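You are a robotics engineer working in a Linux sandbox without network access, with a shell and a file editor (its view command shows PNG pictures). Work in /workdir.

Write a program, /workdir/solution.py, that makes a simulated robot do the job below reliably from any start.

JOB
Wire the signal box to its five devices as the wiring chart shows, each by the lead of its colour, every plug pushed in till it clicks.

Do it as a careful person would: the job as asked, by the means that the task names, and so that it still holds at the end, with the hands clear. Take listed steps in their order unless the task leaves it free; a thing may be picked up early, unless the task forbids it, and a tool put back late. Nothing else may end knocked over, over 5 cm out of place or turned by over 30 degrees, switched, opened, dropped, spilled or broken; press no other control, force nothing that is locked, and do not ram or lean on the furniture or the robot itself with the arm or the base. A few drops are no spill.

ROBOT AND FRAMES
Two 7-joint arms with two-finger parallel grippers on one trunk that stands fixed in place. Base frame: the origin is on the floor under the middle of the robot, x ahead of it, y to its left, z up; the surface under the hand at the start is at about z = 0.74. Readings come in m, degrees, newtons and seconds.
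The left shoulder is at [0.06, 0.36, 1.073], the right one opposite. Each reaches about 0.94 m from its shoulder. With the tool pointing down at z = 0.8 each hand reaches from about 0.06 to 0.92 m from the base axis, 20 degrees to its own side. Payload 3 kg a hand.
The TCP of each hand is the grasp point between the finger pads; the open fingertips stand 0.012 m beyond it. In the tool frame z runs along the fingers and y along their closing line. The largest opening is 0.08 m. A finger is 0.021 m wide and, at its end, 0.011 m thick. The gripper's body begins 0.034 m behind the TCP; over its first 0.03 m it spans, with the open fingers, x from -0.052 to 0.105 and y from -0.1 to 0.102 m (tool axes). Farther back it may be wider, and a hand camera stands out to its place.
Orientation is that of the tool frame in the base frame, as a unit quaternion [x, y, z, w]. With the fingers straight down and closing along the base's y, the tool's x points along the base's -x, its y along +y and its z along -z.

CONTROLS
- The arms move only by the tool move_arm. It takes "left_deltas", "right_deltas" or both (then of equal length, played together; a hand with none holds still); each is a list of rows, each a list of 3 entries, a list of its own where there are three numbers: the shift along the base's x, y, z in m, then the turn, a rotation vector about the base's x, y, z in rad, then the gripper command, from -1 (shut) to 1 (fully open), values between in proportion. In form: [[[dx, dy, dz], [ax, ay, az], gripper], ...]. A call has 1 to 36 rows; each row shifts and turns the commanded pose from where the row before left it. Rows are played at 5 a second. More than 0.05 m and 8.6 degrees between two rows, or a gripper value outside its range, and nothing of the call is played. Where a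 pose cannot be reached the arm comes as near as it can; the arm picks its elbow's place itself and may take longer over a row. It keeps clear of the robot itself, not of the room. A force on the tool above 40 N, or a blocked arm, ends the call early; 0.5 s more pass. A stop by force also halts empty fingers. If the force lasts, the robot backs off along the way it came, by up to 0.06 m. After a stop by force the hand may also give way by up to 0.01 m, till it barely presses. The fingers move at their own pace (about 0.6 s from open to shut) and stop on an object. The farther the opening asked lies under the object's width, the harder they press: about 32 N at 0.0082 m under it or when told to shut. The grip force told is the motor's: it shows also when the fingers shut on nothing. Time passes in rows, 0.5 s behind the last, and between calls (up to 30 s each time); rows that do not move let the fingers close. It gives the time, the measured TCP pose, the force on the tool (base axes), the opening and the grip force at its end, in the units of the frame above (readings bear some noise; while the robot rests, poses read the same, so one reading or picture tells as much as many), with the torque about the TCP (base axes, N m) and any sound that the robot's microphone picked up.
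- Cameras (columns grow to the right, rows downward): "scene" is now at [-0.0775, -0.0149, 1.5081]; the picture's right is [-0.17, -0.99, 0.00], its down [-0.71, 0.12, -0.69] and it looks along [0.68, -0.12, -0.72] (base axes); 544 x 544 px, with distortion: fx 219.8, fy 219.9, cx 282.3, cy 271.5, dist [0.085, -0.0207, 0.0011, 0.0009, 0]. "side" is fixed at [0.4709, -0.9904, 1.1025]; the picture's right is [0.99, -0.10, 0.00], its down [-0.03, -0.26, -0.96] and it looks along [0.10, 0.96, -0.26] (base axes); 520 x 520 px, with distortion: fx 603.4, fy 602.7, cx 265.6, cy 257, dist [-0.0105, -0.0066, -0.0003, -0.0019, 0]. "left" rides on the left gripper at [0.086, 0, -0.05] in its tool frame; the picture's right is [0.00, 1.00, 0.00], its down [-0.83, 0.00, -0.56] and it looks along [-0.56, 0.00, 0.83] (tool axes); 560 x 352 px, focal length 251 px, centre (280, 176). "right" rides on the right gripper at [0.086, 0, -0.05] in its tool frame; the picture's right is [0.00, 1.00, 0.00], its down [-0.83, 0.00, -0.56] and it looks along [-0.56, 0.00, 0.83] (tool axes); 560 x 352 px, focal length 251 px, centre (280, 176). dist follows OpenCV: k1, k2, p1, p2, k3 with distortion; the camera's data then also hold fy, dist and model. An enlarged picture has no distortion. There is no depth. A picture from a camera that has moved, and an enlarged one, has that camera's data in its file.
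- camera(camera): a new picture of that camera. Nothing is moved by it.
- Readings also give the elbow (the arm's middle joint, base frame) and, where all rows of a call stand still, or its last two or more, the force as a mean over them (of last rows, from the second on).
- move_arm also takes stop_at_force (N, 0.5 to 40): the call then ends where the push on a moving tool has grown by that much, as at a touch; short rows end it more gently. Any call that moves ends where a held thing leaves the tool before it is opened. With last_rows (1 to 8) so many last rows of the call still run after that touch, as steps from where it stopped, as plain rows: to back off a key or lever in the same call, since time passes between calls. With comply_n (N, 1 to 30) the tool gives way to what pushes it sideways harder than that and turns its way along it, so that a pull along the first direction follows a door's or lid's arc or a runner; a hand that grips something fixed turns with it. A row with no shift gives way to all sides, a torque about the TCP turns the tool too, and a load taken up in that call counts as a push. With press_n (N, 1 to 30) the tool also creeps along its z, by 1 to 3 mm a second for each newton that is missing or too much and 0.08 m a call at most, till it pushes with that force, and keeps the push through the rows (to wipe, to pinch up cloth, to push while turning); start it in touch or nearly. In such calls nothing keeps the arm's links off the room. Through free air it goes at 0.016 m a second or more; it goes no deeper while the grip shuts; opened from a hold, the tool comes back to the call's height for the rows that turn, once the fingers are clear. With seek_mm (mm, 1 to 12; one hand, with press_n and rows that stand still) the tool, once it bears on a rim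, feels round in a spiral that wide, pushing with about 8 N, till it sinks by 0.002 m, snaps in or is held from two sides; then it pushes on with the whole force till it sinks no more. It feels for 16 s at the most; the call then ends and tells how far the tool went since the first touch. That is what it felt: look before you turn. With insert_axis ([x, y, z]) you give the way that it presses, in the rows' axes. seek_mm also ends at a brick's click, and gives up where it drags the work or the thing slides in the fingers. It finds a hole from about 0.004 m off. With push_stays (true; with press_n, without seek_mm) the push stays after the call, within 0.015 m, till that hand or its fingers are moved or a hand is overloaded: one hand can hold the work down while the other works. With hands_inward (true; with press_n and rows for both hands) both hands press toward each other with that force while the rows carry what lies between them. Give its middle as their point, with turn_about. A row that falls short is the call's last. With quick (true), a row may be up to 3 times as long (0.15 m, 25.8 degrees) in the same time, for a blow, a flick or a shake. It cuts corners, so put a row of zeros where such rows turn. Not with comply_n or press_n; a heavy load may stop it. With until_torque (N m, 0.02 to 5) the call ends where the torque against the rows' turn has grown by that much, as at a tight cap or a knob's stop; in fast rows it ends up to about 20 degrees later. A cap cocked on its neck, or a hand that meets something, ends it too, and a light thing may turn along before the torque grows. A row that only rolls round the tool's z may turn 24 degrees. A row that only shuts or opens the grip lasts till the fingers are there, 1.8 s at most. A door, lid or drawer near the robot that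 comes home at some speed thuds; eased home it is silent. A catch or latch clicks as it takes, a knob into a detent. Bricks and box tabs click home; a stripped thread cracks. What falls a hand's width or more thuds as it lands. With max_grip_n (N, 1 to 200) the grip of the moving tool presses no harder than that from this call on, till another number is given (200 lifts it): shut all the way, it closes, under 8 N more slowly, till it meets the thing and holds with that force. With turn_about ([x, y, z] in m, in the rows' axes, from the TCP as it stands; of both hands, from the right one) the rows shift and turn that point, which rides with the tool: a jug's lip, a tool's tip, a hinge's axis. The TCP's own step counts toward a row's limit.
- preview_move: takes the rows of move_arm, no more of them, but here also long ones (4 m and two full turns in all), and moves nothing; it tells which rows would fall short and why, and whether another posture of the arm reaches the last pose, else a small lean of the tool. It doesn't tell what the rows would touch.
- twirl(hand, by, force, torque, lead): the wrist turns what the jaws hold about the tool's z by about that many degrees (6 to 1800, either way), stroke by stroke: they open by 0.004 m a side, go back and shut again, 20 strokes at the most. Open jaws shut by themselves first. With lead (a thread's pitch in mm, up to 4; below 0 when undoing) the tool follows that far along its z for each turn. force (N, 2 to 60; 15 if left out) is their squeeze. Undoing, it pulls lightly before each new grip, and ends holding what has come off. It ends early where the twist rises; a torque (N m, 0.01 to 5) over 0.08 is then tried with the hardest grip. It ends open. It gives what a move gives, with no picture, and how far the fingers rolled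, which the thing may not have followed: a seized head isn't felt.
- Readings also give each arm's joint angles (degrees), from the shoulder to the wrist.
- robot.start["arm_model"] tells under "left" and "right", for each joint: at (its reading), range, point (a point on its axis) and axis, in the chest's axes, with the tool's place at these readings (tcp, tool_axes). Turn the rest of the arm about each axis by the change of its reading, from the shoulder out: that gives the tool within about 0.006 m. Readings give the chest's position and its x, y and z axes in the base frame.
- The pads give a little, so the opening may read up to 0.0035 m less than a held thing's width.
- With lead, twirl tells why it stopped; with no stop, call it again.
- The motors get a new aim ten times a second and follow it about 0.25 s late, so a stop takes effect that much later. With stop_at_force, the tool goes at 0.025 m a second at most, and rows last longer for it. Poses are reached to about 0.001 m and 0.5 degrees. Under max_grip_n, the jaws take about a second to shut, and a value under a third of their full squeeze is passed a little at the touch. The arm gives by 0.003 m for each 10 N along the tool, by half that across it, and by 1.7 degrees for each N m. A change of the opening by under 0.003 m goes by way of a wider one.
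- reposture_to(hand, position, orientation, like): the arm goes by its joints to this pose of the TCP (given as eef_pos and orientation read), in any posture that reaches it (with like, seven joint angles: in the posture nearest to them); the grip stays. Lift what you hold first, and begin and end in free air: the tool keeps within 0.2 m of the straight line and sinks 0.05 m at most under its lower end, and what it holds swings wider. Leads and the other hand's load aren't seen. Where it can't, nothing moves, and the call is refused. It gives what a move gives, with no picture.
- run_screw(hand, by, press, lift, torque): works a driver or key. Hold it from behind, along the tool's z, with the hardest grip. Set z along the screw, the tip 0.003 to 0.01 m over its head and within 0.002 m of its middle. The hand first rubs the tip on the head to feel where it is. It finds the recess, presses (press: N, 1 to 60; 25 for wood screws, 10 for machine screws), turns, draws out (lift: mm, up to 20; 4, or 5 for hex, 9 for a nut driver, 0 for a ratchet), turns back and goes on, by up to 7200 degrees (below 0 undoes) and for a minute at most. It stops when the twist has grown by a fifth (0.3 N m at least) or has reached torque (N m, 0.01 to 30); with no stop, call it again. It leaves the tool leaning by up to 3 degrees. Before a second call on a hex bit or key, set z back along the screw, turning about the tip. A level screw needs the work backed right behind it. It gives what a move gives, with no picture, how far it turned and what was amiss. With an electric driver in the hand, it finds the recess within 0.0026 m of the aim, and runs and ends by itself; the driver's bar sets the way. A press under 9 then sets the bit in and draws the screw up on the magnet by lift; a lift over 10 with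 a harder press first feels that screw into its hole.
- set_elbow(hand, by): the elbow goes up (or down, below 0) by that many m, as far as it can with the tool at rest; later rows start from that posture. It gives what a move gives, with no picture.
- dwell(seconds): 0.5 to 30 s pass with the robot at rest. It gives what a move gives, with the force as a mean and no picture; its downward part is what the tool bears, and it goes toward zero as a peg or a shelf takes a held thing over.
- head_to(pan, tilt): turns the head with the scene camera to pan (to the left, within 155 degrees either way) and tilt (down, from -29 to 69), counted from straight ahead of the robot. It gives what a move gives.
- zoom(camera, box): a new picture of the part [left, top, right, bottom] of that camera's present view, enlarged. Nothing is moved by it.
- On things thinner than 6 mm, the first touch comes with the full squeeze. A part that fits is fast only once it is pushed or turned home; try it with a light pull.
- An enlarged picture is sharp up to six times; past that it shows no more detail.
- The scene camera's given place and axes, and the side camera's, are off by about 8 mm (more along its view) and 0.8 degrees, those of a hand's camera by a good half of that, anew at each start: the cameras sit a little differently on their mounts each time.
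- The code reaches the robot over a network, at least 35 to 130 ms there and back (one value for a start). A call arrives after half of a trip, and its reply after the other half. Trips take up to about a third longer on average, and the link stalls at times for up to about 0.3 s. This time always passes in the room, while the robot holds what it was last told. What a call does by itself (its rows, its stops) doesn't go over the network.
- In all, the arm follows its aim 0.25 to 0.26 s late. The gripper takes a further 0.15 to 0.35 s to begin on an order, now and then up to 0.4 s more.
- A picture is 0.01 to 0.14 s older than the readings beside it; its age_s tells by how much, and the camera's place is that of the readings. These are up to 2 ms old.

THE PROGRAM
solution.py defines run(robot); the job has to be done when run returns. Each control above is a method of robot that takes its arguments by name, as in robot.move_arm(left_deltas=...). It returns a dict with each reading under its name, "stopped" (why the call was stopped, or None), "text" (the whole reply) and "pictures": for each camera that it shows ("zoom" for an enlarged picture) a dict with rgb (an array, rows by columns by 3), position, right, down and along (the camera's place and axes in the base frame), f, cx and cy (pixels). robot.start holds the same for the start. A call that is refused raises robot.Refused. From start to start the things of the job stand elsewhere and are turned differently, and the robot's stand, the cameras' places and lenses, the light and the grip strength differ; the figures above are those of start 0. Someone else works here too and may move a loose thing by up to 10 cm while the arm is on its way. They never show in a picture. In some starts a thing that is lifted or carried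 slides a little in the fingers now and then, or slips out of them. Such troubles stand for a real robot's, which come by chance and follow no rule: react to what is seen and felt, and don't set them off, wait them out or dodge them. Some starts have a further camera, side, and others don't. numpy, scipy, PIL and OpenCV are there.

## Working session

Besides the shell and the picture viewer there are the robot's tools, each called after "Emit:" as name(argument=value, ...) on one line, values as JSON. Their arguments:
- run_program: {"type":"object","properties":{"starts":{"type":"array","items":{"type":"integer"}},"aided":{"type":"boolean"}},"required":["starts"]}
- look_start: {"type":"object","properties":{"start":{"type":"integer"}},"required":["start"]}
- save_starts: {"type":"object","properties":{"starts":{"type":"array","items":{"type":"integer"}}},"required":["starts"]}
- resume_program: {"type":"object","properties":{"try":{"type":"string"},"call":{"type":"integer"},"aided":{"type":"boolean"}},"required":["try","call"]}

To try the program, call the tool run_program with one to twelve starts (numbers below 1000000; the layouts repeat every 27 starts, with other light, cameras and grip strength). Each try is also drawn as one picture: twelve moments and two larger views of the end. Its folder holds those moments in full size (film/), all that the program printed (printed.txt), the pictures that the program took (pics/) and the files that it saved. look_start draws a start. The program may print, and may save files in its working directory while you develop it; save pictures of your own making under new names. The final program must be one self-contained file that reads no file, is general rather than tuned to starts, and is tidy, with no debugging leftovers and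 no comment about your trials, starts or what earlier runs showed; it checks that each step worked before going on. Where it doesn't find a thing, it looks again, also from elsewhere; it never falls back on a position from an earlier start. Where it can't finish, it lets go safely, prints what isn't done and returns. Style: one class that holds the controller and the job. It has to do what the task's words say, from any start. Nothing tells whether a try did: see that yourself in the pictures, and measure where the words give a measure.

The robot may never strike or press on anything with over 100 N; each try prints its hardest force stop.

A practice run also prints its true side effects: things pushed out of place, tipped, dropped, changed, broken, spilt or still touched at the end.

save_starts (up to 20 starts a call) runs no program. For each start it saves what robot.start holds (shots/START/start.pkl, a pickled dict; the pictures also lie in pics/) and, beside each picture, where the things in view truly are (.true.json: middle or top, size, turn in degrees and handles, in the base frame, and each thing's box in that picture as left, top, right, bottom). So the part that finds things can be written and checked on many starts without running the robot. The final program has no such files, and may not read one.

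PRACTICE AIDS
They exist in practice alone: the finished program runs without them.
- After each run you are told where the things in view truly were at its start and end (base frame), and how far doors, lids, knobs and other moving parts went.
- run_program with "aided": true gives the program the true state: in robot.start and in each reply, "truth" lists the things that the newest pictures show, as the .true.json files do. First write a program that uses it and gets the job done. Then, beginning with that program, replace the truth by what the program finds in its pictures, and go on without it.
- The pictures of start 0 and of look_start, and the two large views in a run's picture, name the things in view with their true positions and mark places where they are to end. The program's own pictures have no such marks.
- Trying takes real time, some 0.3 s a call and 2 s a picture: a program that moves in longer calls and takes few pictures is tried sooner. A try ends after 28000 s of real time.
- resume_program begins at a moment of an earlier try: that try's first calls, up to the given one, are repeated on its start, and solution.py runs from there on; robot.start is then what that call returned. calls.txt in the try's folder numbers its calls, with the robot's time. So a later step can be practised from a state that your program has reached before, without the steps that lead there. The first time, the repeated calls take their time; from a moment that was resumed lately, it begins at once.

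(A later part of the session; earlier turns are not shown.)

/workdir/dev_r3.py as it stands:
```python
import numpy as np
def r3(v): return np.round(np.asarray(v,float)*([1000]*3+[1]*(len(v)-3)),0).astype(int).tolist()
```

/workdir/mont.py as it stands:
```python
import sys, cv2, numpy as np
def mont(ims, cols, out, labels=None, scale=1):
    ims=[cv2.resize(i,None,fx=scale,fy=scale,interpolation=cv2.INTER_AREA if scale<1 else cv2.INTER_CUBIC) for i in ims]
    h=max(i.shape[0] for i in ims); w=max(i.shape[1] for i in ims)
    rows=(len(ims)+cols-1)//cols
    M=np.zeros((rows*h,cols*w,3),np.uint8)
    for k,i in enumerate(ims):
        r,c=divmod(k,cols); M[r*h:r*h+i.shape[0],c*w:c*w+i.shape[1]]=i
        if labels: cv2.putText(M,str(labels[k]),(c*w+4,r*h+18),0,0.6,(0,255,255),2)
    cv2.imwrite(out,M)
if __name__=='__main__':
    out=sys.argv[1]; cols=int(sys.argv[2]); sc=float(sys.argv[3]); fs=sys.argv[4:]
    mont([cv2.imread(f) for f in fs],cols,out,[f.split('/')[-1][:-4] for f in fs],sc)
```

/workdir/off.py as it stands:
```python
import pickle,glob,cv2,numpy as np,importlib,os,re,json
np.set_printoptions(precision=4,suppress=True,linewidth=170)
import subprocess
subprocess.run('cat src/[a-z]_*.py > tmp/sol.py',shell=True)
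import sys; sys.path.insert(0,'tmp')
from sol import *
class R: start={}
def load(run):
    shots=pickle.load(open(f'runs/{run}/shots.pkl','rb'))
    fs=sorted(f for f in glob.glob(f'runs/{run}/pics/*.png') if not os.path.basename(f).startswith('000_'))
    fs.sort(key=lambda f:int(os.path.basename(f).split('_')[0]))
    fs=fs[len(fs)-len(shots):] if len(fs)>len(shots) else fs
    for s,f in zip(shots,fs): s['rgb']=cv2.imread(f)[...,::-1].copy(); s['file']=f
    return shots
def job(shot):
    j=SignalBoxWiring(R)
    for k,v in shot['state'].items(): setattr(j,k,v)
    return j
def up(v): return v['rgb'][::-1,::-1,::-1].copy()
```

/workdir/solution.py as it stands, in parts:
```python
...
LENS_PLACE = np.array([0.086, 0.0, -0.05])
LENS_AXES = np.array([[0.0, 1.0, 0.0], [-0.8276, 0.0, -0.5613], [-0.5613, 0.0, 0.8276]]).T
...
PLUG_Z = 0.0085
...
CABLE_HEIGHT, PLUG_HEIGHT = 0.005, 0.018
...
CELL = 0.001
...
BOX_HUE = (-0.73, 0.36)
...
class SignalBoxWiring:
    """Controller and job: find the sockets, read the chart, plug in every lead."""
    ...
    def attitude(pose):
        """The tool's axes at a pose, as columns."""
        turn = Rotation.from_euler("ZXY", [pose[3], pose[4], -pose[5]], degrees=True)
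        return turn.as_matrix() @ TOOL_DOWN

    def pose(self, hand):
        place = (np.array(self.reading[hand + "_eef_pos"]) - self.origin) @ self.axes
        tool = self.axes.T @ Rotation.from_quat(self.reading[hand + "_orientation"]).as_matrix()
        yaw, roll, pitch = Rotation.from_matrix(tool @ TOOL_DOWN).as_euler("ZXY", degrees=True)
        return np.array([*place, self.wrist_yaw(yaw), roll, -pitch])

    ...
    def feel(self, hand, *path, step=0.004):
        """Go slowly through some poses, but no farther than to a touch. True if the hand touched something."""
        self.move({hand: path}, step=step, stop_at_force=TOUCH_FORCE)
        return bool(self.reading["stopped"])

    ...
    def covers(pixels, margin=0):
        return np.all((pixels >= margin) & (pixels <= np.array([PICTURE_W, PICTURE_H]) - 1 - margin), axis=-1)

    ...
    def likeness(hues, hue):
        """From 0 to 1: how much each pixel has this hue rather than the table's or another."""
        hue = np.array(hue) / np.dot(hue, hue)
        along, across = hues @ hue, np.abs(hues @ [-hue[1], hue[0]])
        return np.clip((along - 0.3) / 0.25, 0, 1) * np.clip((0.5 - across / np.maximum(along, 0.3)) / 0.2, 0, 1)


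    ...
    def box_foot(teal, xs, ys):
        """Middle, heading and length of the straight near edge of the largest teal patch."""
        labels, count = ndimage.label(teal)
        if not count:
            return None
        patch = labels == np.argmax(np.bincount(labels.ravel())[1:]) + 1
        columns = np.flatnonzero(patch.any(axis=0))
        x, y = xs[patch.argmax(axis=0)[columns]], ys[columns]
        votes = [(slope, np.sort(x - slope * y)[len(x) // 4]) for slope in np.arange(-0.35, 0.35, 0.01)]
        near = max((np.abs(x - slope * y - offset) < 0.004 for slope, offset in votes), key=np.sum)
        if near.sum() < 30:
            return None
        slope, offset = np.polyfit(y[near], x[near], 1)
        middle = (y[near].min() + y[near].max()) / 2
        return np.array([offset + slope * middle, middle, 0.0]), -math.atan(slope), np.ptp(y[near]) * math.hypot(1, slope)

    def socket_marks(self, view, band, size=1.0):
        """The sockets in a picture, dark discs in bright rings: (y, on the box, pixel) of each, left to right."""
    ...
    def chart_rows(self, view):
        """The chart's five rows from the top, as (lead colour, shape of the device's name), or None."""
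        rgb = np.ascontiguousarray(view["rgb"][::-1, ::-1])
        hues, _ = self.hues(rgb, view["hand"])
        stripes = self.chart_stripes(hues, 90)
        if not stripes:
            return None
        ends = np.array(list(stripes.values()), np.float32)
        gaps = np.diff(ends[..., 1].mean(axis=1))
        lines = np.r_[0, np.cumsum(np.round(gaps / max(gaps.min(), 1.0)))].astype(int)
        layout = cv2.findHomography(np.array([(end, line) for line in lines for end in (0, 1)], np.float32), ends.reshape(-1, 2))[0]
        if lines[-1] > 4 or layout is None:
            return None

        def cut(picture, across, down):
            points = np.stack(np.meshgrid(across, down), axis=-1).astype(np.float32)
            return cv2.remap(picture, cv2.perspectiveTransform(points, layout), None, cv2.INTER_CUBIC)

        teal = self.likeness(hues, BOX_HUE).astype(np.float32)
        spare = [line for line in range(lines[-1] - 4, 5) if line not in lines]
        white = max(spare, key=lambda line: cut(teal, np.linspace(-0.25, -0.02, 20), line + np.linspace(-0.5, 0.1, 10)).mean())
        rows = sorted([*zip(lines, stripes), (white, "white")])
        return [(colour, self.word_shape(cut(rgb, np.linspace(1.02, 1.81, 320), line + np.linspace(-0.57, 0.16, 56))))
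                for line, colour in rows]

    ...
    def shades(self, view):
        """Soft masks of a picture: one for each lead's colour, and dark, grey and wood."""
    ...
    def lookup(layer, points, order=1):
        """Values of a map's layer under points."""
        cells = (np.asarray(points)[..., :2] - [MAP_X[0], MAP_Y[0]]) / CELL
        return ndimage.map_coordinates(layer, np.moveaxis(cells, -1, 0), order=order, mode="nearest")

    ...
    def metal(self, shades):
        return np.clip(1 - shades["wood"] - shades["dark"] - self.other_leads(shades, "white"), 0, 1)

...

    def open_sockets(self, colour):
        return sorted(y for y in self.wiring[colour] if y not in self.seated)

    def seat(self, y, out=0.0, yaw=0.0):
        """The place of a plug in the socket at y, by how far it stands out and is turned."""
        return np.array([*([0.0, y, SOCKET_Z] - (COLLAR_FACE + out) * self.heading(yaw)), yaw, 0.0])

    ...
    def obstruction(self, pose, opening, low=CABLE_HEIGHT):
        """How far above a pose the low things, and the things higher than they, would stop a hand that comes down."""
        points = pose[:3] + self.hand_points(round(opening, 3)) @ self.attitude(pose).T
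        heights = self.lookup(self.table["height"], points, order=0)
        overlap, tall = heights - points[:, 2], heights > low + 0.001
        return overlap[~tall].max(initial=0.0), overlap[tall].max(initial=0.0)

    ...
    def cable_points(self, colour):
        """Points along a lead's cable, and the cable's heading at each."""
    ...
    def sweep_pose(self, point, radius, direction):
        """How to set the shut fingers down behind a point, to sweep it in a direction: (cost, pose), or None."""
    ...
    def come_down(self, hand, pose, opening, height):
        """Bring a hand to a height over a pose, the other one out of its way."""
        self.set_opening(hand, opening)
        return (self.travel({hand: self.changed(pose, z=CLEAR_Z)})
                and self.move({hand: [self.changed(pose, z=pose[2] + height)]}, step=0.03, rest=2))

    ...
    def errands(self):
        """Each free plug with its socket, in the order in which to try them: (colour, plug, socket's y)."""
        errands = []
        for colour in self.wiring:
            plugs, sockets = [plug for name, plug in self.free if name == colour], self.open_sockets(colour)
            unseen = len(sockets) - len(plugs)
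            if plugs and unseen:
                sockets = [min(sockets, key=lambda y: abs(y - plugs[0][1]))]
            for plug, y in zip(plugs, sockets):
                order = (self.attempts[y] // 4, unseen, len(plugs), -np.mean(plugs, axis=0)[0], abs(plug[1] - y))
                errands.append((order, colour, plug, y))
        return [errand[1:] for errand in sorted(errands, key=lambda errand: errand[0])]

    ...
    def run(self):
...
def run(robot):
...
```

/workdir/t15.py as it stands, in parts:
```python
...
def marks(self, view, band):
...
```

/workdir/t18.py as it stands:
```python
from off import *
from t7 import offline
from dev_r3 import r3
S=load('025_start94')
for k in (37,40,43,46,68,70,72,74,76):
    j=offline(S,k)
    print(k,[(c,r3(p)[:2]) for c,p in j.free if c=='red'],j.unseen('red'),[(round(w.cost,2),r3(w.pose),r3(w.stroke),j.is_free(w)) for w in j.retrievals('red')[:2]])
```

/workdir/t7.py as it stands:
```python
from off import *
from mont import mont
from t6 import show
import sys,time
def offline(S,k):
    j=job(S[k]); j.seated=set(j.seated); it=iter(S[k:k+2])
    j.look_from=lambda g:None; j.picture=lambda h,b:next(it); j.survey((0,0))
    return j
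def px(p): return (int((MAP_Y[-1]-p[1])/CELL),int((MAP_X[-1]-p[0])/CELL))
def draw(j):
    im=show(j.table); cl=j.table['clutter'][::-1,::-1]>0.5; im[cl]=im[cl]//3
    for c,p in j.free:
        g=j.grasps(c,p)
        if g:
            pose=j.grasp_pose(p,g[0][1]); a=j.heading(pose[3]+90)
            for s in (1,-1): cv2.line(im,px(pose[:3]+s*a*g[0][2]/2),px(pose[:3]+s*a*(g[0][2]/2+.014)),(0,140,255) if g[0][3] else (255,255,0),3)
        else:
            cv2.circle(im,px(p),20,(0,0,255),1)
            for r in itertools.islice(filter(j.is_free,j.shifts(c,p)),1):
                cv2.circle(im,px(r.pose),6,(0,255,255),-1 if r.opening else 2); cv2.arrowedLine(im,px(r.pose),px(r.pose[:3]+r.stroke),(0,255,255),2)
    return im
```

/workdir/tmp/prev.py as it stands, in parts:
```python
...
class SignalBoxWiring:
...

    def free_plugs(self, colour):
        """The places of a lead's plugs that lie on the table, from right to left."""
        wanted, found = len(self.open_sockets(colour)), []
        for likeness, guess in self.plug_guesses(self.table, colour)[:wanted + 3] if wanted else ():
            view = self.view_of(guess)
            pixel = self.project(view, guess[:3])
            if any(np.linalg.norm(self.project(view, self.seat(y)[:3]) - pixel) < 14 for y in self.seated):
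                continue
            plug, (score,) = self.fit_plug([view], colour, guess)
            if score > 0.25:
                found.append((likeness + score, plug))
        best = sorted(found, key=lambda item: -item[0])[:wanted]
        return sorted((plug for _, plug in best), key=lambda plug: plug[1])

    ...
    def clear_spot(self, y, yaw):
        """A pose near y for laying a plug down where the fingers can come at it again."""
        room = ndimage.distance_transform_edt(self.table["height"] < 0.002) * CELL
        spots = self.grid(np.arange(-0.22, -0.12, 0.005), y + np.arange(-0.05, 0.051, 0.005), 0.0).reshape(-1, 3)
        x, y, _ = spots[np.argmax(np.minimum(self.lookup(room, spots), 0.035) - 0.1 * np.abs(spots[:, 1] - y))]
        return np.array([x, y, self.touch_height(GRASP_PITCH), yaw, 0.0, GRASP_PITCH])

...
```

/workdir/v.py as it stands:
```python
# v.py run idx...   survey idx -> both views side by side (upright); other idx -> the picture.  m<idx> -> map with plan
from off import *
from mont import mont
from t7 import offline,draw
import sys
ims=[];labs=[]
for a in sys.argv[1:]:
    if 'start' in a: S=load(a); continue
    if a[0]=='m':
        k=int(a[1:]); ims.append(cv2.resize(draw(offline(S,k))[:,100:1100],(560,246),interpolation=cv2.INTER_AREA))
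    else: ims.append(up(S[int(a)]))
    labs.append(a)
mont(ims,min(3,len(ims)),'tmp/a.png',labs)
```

```bash
cd /workdir && cat > fin.py <<'E'
import glob,re
parts=[open(f).read().strip('\n') for f in sorted(glob.glob('src/[a-z]_*.py'))]
s='\n\n'.join(parts)+'\n\n\ndef run(robot):\n    SignalBoxWiring(robot).run()\n'
open('solution.py','w').write(s)
for i,l in enumerate(s.split('\n'),1):
    if len(l)>120 or l!=l.rstrip(): print(i,len(l),l)
for n in sorted(set(re.findall(r'def (\w+)',s))|set(re.findall(r'\b[A-Z][A-Z_]{2,}\b',s))|set(re.findall(r'import (\w+)',s))):
    if len(re.findall(r'\b'+n+r'\b',s))<2: print('once',n)
print(s.count('\n'),'lines')
E
python3 fin.py; python3 -m pyflakes solution.py 2>&1 | head -3; python3 -m pycodestyle --version 2>&1 | head -1
```

```text
274 130         seen = ((np.asarray(target) - pose[:3]) @ self.attitude(pose) - LENS_PLACE - LENS_AXES @ self.mount[hand][:3]) @ LENS_AXES
302 122         return cv2.remap(view["rgb"], pixels, None, cv2.INTER_CUBIC, borderMode=cv2.BORDER_REPLICATE), self.covers(pixels)
375 122         return np.array([offset + slope * middle, middle, 0.0]), -math.atan(slope), np.ptp(y[near]) * math.hypot(1, slope)
399 122             di, dj = ((a - c) / (2 * (a - 2 * b + c)) for a, b, c in (response[i - 1:i + 2, j], response[i, j - 1:j + 2]))
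442 127         marks = sorted(((*mark, view) for view in views for mark in self.socket_marks(view, 0.005)), key=lambda mark: -mark[0])
456 125         """Fit the bench frame and the camera mounts to sightings (socket, rough y, pixel, picture); give each socket's y."""
501 124         """The two ends of each coloured stripe in an upright picture of the chart, from the top; None if one is missing."""
536 132         layout = cv2.findHomography(np.array([(end, line) for line in lines for end in (0, 1)], np.float32), ends.reshape(-1, 2))[0]
546 127         white = max(spare, key=lambda line: cut(teal, np.linspace(-0.25, -0.02, 20), line + np.linspace(-0.5, 0.1, 10)).mean())
628 123         """Places [x, y, z, yaw, tilt] where the map shows a cable, boot, body and collar in a row, with their likeness."""
689 126         own, dark, metal = (np.maximum(shade, hidden) - 0.5 for shade in (shades[colour], shades["dark"], self.metal(shades)))
737 121         """A plug's place with height and tilt, from two pictures in each of which it seems to lie at one of `places`."""
776 128         plug = max((self.seat(y, out, yaw) for out in np.arange(-0.001, 0.0115, 0.001) for yaw in (-8, -4, 0, 4, 8)), key=score)
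803 129         """Correct the record of a lead's sockets where both their look and the number of plugs on the table speak against it."""
875 121         poses = [shift.pose + [*(shift.stroke * [share, share, 1 - share]), 0, 0, 0] for share in np.linspace(0.2, 1, 5)]
959 123         room = np.minimum(ndimage.distance_transform_edt(self.table["height"] < 0.002) * CELL, self.table["inside"] - 0.06)
980 121         """Where a lead's cable is seen farthest from its known plugs, as the place of a plug; None if it is not seen."""
981 133         known = [plug for name, plug in self.free if name == colour] + [self.seat(y) for y in self.seated & set(self.wiring[colour])]
983 130         return max(ends, key=lambda end: sum(np.linalg.norm(end[:2] - plug[:2]) for plug in known or [np.zeros(2)]), default=None)
1010 122         for pitch, gap, cost in ((20, 0.014, 0.0), (20, 0.02, 0.05), (30, 0.014, 0.2), (20, 0.009, 0.2), (30, 0.008, 0.3),
1015 123             if blocked < PLUG_HEIGHT and not self.obstruction(pose + [0, 0, PLUG_HEIGHT * (blocked > 0), 0, 0, 0], 0.0)[1]:
1016 123                 ways.append((cost + 0.4 * (cable > 0.002) + 0.9 * (blocked > 0) + 1.0 * (blocked > 0 and x > -0.05), pose))
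1031 123         for point, heading, radius in [(plug[:2] - 0.006 * self.heading(plug[3])[:2], plug[3], PLUG_HEIGHT / 2), *anchors]:
1046 124                 sweep = abs(math.sin(math.radians(direction - heading))) > 0.6 and self.sweep_pose(point, radius, direction)
1058 126         edge = min((point for point, _ in points), key=lambda point: self.lookup(self.table["inside"], [point]), default=None)
1216 128         if not self.come_down(hand, pose - [0.012, 0, 0, 0, 0, 0], 0.0, 0.04) or self.feel(hand, pose + [0, 0, 0.025, 0, 0, 0]):
1241 123         inside = [plug for name, plug in self.free if name == colour and self.lookup(self.table["inside"], [plug]) > 0.025]
once BORDER_REPLICATE
once INTER_AREA
once INTER_LINEAR
once MORPH_ELLIPSE
once MORPH_OPEN
once __init__
once numpy
1386 lines
python3.13: No module named pyflakes
python3.13: No module named pycodestyle
```

```bash
cd /workdir && python3 - <<'E'
import glob
files={f:open(f).read() for f in glob.glob('src/[a-z]_*.py')}
def sub(a,b):
    hit=[f for f,s in files.items() if a in s]; assert len(hit)==1 and files[hit[0]].count(a)==1,(a,hit)
    files[hit[0]]=files[hit[0]].replace(a,b)
sub('''        seen = ((np.asarray(target) - pose[:3]) @ self.attitude(pose) - LENS_PLACE - LENS_AXES @ self.mount[hand][:3]) @ LENS_AXES
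''','''        in_tool = (np.asarray(target) - pose[:3]) @ self.attitude(pose)
        seen = (in_tool - LENS_PLACE - LENS_AXES @ self.mount[hand][:3]) @ LENS_AXES
''')
sub('''        return cv2.remap(view["rgb"], pixels, None, cv2.INTER_CUBIC, borderMode=cv2.BORDER_REPLICATE), self.covers(pixels)
''','''        rgb = cv2.remap(view["rgb"], pixels, None, cv2.INTER_CUBIC, borderMode=cv2.BORDER_REPLICATE)
        return rgb, self.covers(pixels)
''')
sub('''        middle = (y[near].min() + y[near].max()) / 2
        return np.array([offset + slope * middle, middle, 0.0]), -math.atan(slope), np.ptp(y[near]) * math.hypot(1, slope)
''','''        middle, length = (y[near].min() + y[near].max()) / 2, np.ptp(y[near]) * math.hypot(1, slope)
        return np.array([offset + slope * middle, middle, 0.0]), -math.atan(slope), length
''')
sub('''            di, dj = ((a - c) / (2 * (a - 2 * b + c)) for a, b, c in (response[i - 1:i + 2, j], response[i, j - 1:j + 2]))
''','''            di, dj = ((a - c) / (2 * (a - 2 * b + c))
                      for a, b, c in (response[i - 1:i + 2, j], response[i, j - 1:j + 2]))
''')
sub('''        marks = sorted(((*mark, view) for view in views for mark in self.socket_marks(view, 0.005)), key=lambda mark: -mark[0])
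''','''        marks = [(*mark, view) for view in views for mark in self.socket_marks(view, 0.005)]
        marks.sort(key=lambda mark: -mark[0])
''')
sub('''"""Fit the bench frame and the camera mounts to sightings (socket, rough y, pixel, picture); give each socket's y."""''',
    '''"""Fit bench frame and camera mounts to sightings (socket, rough y, pixel, picture); give each socket's y."""''')
sub('''"""The two ends of each coloured stripe in an upright picture of the chart, from the top; None if one is missing."""''',
    '''"""The ends of each coloured stripe in an upright picture of the chart, from the top; None if one is missing."""''')
sub('''        layout = cv2.findHomography(np.array([(end, line) for line in lines for end in (0, 1)], np.float32), ends.reshape(-1, 2))[0]
''','''        places = np.array([(end, line) for line in lines for end in (0, 1)], np.float32)
        layout = cv2.findHomography(places, ends.reshape(-1, 2))[0]
''')
sub('''        teal = self.likeness(hues, BOX_HUE).astype(np.float32)
        spare = [line for line in range(lines[-1] - 4, 5) if line not in lines]
        white = max(spare, key=lambda line: cut(teal, np.linspace(-0.25, -0.02, 20), line + np.linspace(-0.5, 0.1, 10)).mean())
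''','''        # The white stripe hardly shows on the paper: its row is the spare one that begins with a teal port number
        teal = self.likeness(hues, BOX_HUE).astype(np.float32)
        across, down = np.linspace(-0.25, -0.02, 20), np.linspace(-0.5, 0.1, 10)
        spare = [line for line in range(lines[-1] - 4, 5) if line not in lines]
        white = max(spare, key=lambda line: cut(teal, across, line + down).mean())
''')
sub('''"""Places [x, y, z, yaw, tilt] where the map shows a cable, boot, body and collar in a row, with their likeness."""''',
    '''"""Where the map shows a cable, boot, body and collar in a row: (likeness, [x, y, z, yaw, tilt]) of each."""''')
sub('''        own, dark, metal = (np.maximum(shade, hidden) - 0.5 for shade in (shades[colour], shades["dark"], self.metal(shades)))
''','''        own, dark, metal = (np.maximum(shade, hidden) - 0.5
                            for shade in (shades[colour], shades["dark"], self.metal(shades)))
''')
sub('''"""A plug's place with height and tilt, from two pictures in each of which it seems to lie at one of `places`."""''',
    '''"""A plug's place with height and tilt, from two pictures and the places where it seems to lie in each."""''')
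sub('''        plug = max((self.seat(y, out, yaw) for out in np.arange(-0.001, 0.0115, 0.001) for yaw in (-8, -4, 0, 4, 8)), key=score)
''','''        places = (self.seat(y, out, yaw) for out in np.arange(-0.001, 0.0115, 0.001) for yaw in (-8, -4, 0, 4, 8))
        plug = max(places, key=score)
''')
sub('''"""Correct the record of a lead's sockets where both their look and the number of plugs on the table speak against it."""''',
    '''"""Correct the record of a lead's sockets where both their look and the count of lying plugs contradict it."""''')
sub('''        poses = [shift.pose + [*(shift.stroke * [share, share, 1 - share]), 0, 0, 0] for share in np.linspace(0.2, 1, 5)]
''','''        shares = np.linspace(0.2, 1, 5)
        poses = [shift.pose + [*(shift.stroke * [share, share, 1 - share]), 0, 0, 0] for share in shares]
''')
sub('''        room = np.minimum(ndimage.distance_transform_edt(self.table["height"] < 0.002) * CELL, self.table["inside"] - 0.06)
''','''        room = ndimage.distance_transform_edt(self.table["height"] < 0.002) * CELL
        room = np.minimum(room, self.table["inside"] - 0.06)
''')
sub('''        """Where a lead's cable is seen farthest from its known plugs, as the place of a plug; None if it is not seen."""
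        known = [plug for name, plug in self.free if name == colour] + [self.seat(y) for y in self.seated & set(self.wiring[colour])]
        ends = [np.array([*point, PLUG_Z, heading, 0.0]) for point, heading in self.cable_points(colour)]
        return max(ends, key=lambda end: sum(np.linalg.norm(end[:2] - plug[:2]) for plug in known or [np.zeros(2)]), default=None)
''','''        """Where a lead's cable is seen farthest from its known plugs, as the place of a plug; None if it is not."""
        seated = [self.seat(y) for y in self.seated.intersection(self.wiring[colour])]
        known = self.free_plugs(colour) + seated or [np.zeros(2)]
        ends = [np.array([*point, PLUG_Z, heading, 0.0]) for point, heading in self.cable_points(colour)]
        return max(ends, key=lambda end: sum(np.linalg.norm(end[:2] - plug[:2]) for plug in known), default=None)
''')
sub('''    def open_sockets(self, colour):''','''    def free_plugs(self, colour):
        return [plug for name, plug in self.free if name == colour]

    def open_sockets(self, colour):''')
sub('''            plugs, sockets = [plug for name, plug in self.free if name == colour], self.open_sockets(colour)
''','''            plugs, sockets = self.free_plugs(colour), self.open_sockets(colour)
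''')
sub('''        inside = [plug for name, plug in self.free if name == colour and self.lookup(self.table["inside"], [plug]) > 0.025]
        return len(inside) < len(self.open_sockets(colour))
''','''        return sum(self.to_edge(plug) > 0.025 for plug in self.free_plugs(colour)) < len(self.open_sockets(colour))
''')
sub('''    def free_plugs(self, colour):''','''    def to_edge(self, point):
        """How far a point lies from the table's edge or from other things on it."""
        return self.lookup(self.table["inside"], [point])[0]

    def free_plugs(self, colour):''')
sub('''        edge = min((point for point, _ in points), key=lambda point: self.lookup(self.table["inside"], [point]), default=None)
        if edge is None or self.lookup(self.table["inside"], [edge]) > 0.03:
''','''        edge = min((point for point, _ in points), key=self.to_edge, default=None)
        if edge is None or self.to_edge(edge) > 0.03:
''')
sub('''        for pitch, gap, cost in ((20, 0.014, 0.0), (20, 0.02, 0.05), (30, 0.014, 0.2), (20, 0.009, 0.2), (30, 0.008, 0.3),
                                 (30, 0.004, 0.5), (30, 0.002, 0.8)):''','''        for pitch, gap, cost in ((20, 0.014, 0.0), (20, 0.02, 0.05), (30, 0.014, 0.2), (20, 0.009, 0.2),
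                                 (30, 0.008, 0.3), (30, 0.004, 0.5), (30, 0.002, 0.8)):''')
sub('''            if blocked < PLUG_HEIGHT and not self.obstruction(pose + [0, 0, PLUG_HEIGHT * (blocked > 0), 0, 0, 0], 0.0)[1]:
                ways.append((cost + 0.4 * (cable > 0.002) + 0.9 * (blocked > 0) + 1.0 * (blocked > 0 and x > -0.05), pose))
''','''            on_plug = blocked > 0
            if blocked < PLUG_HEIGHT and not self.obstruction(pose + [0, 0, PLUG_HEIGHT * on_plug, 0, 0, 0], 0.0)[1]:
                ways.append((cost + 0.4 * (cable > 0.002) + on_plug * (1.9 if x > -0.05 else 0.9), pose))
''')
sub('''        for point, heading, radius in [(plug[:2] - 0.006 * self.heading(plug[3])[:2], plug[3], PLUG_HEIGHT / 2), *anchors]:
''','''        body = (plug[:2] - 0.006 * self.heading(plug[3])[:2], plug[3], PLUG_HEIGHT / 2)
        for point, heading, radius in [body, *anchors]:
''')
sub('''                sweep = abs(math.sin(math.radians(direction - heading))) > 0.6 and self.sweep_pose(point, radius, direction)
''','''                crosswise = abs(math.sin(math.radians(direction - heading))) > 0.6
                sweep = crosswise and self.sweep_pose(point, radius, direction)
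''')
sub('''        if not self.come_down(hand, pose - [0.012, 0, 0, 0, 0, 0], 0.0, 0.04) or self.feel(hand, pose + [0, 0, 0.025, 0, 0, 0]):
            return
''','''        if not self.come_down(hand, pose - [0.012, 0, 0, 0, 0, 0], 0.0, 0.04):
            return
        if self.feel(hand, pose + [0, 0, 0.025, 0, 0, 0]):
            return
''')
for f,s in files.items(): open(f,'w').write(s)
E
python3 fin.py | grep -v once; python3 -m py_compile solution.py; python3 t18.py 2>&1 | tail -2 | cut -c1-200; sed -i "s/j.unseen('red')/j.astray('red')/" t18.py;  python3 t18.py | cut -c1-150; ls runs/025_start94/pics | sed -n 14,22p
```

```text
1409 lines
                                                          ^^^^^^^^
AttributeError: 'SignalBoxWiring' object has no attribute 'unseen'
37 [('red', [-142, 14]), ('red', [-138, 144])] False [(np.float64(0.32), [-72, 325, 12, 91, 0, 0], [-81, -161, 150], True), (np.float64(0.48), [-69, 3
40 [('red', [-141, 14])] True [(np.float64(0.31), [-71, 327, 12, 91, 0, 0], [-81, -161, 150], True), (np.float64(0.51), [-67, 337, 12, 91, 0, 0], [-80
43 [('red', [-139, 25])] True [(np.float64(0.33), [-80, 330, 12, 87, 0, 0], [-77, -163, 150], True), (np.float64(0.64), [-89, 314, 12, 99, 0, 0], [-76
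46 [('red', [-118, 28])] True [(np.float64(0.45), [-87, 319, 12, 108, 0, 0], [-76, -163, 150], True), (np.float64(0.62), [-83, 327, 12, 108, 0, 0], [-
68 [] True [(np.float64(0.1), [-126, 324, 12, 101, 0, 0], [-60, -170, 150], True), (np.float64(0.11), [-128, 335, 12, 102, 0, 0], [-57, -171, 150], Tr
70 [] True [(np.float64(0.08), [-125, 329, 12, 100, 0, 0], [-59, -170, 150], True), (np.float64(0.15), [-128, 341, 12, 108, 0, 0], [-56, -171, 150], T
72 [] True [(np.float64(0.07), [-126, 322, 12, 102, 0, 0], [-60, -170, 150], True), (np.float64(0.26), [-128, 332, 12, 100, 0, 0], [-58, -171, 150], T
74 [('red', [-61, 36])] True [(np.float64(0.09), [-125, 337, 12, 107, 0, 0], [-58, -170, 150], True), (np.float64(0.23), [-128, 344, 12, 134, 0, 0], [
76 [] True [(np.float64(0.03), [-124, 314, 12, 102, 0, 0], [-62, -169, 150], True), (np.float64(0.21), [-126, 326, 12, 101, 0, 0], [-59, -170, 150], T
010_zoom.png
012_zoom.json
012_zoom.png
014_zoom.json
014_zoom.png
017_zoom.json
017_zoom.png
019_zoom.json
019_zoom.png
```

```bash
cd /workdir && python3 v.py 025_start94 18; cp -r src bak/src_029; cp solution.py bak/final_029.py
```

```text
(no output)
```

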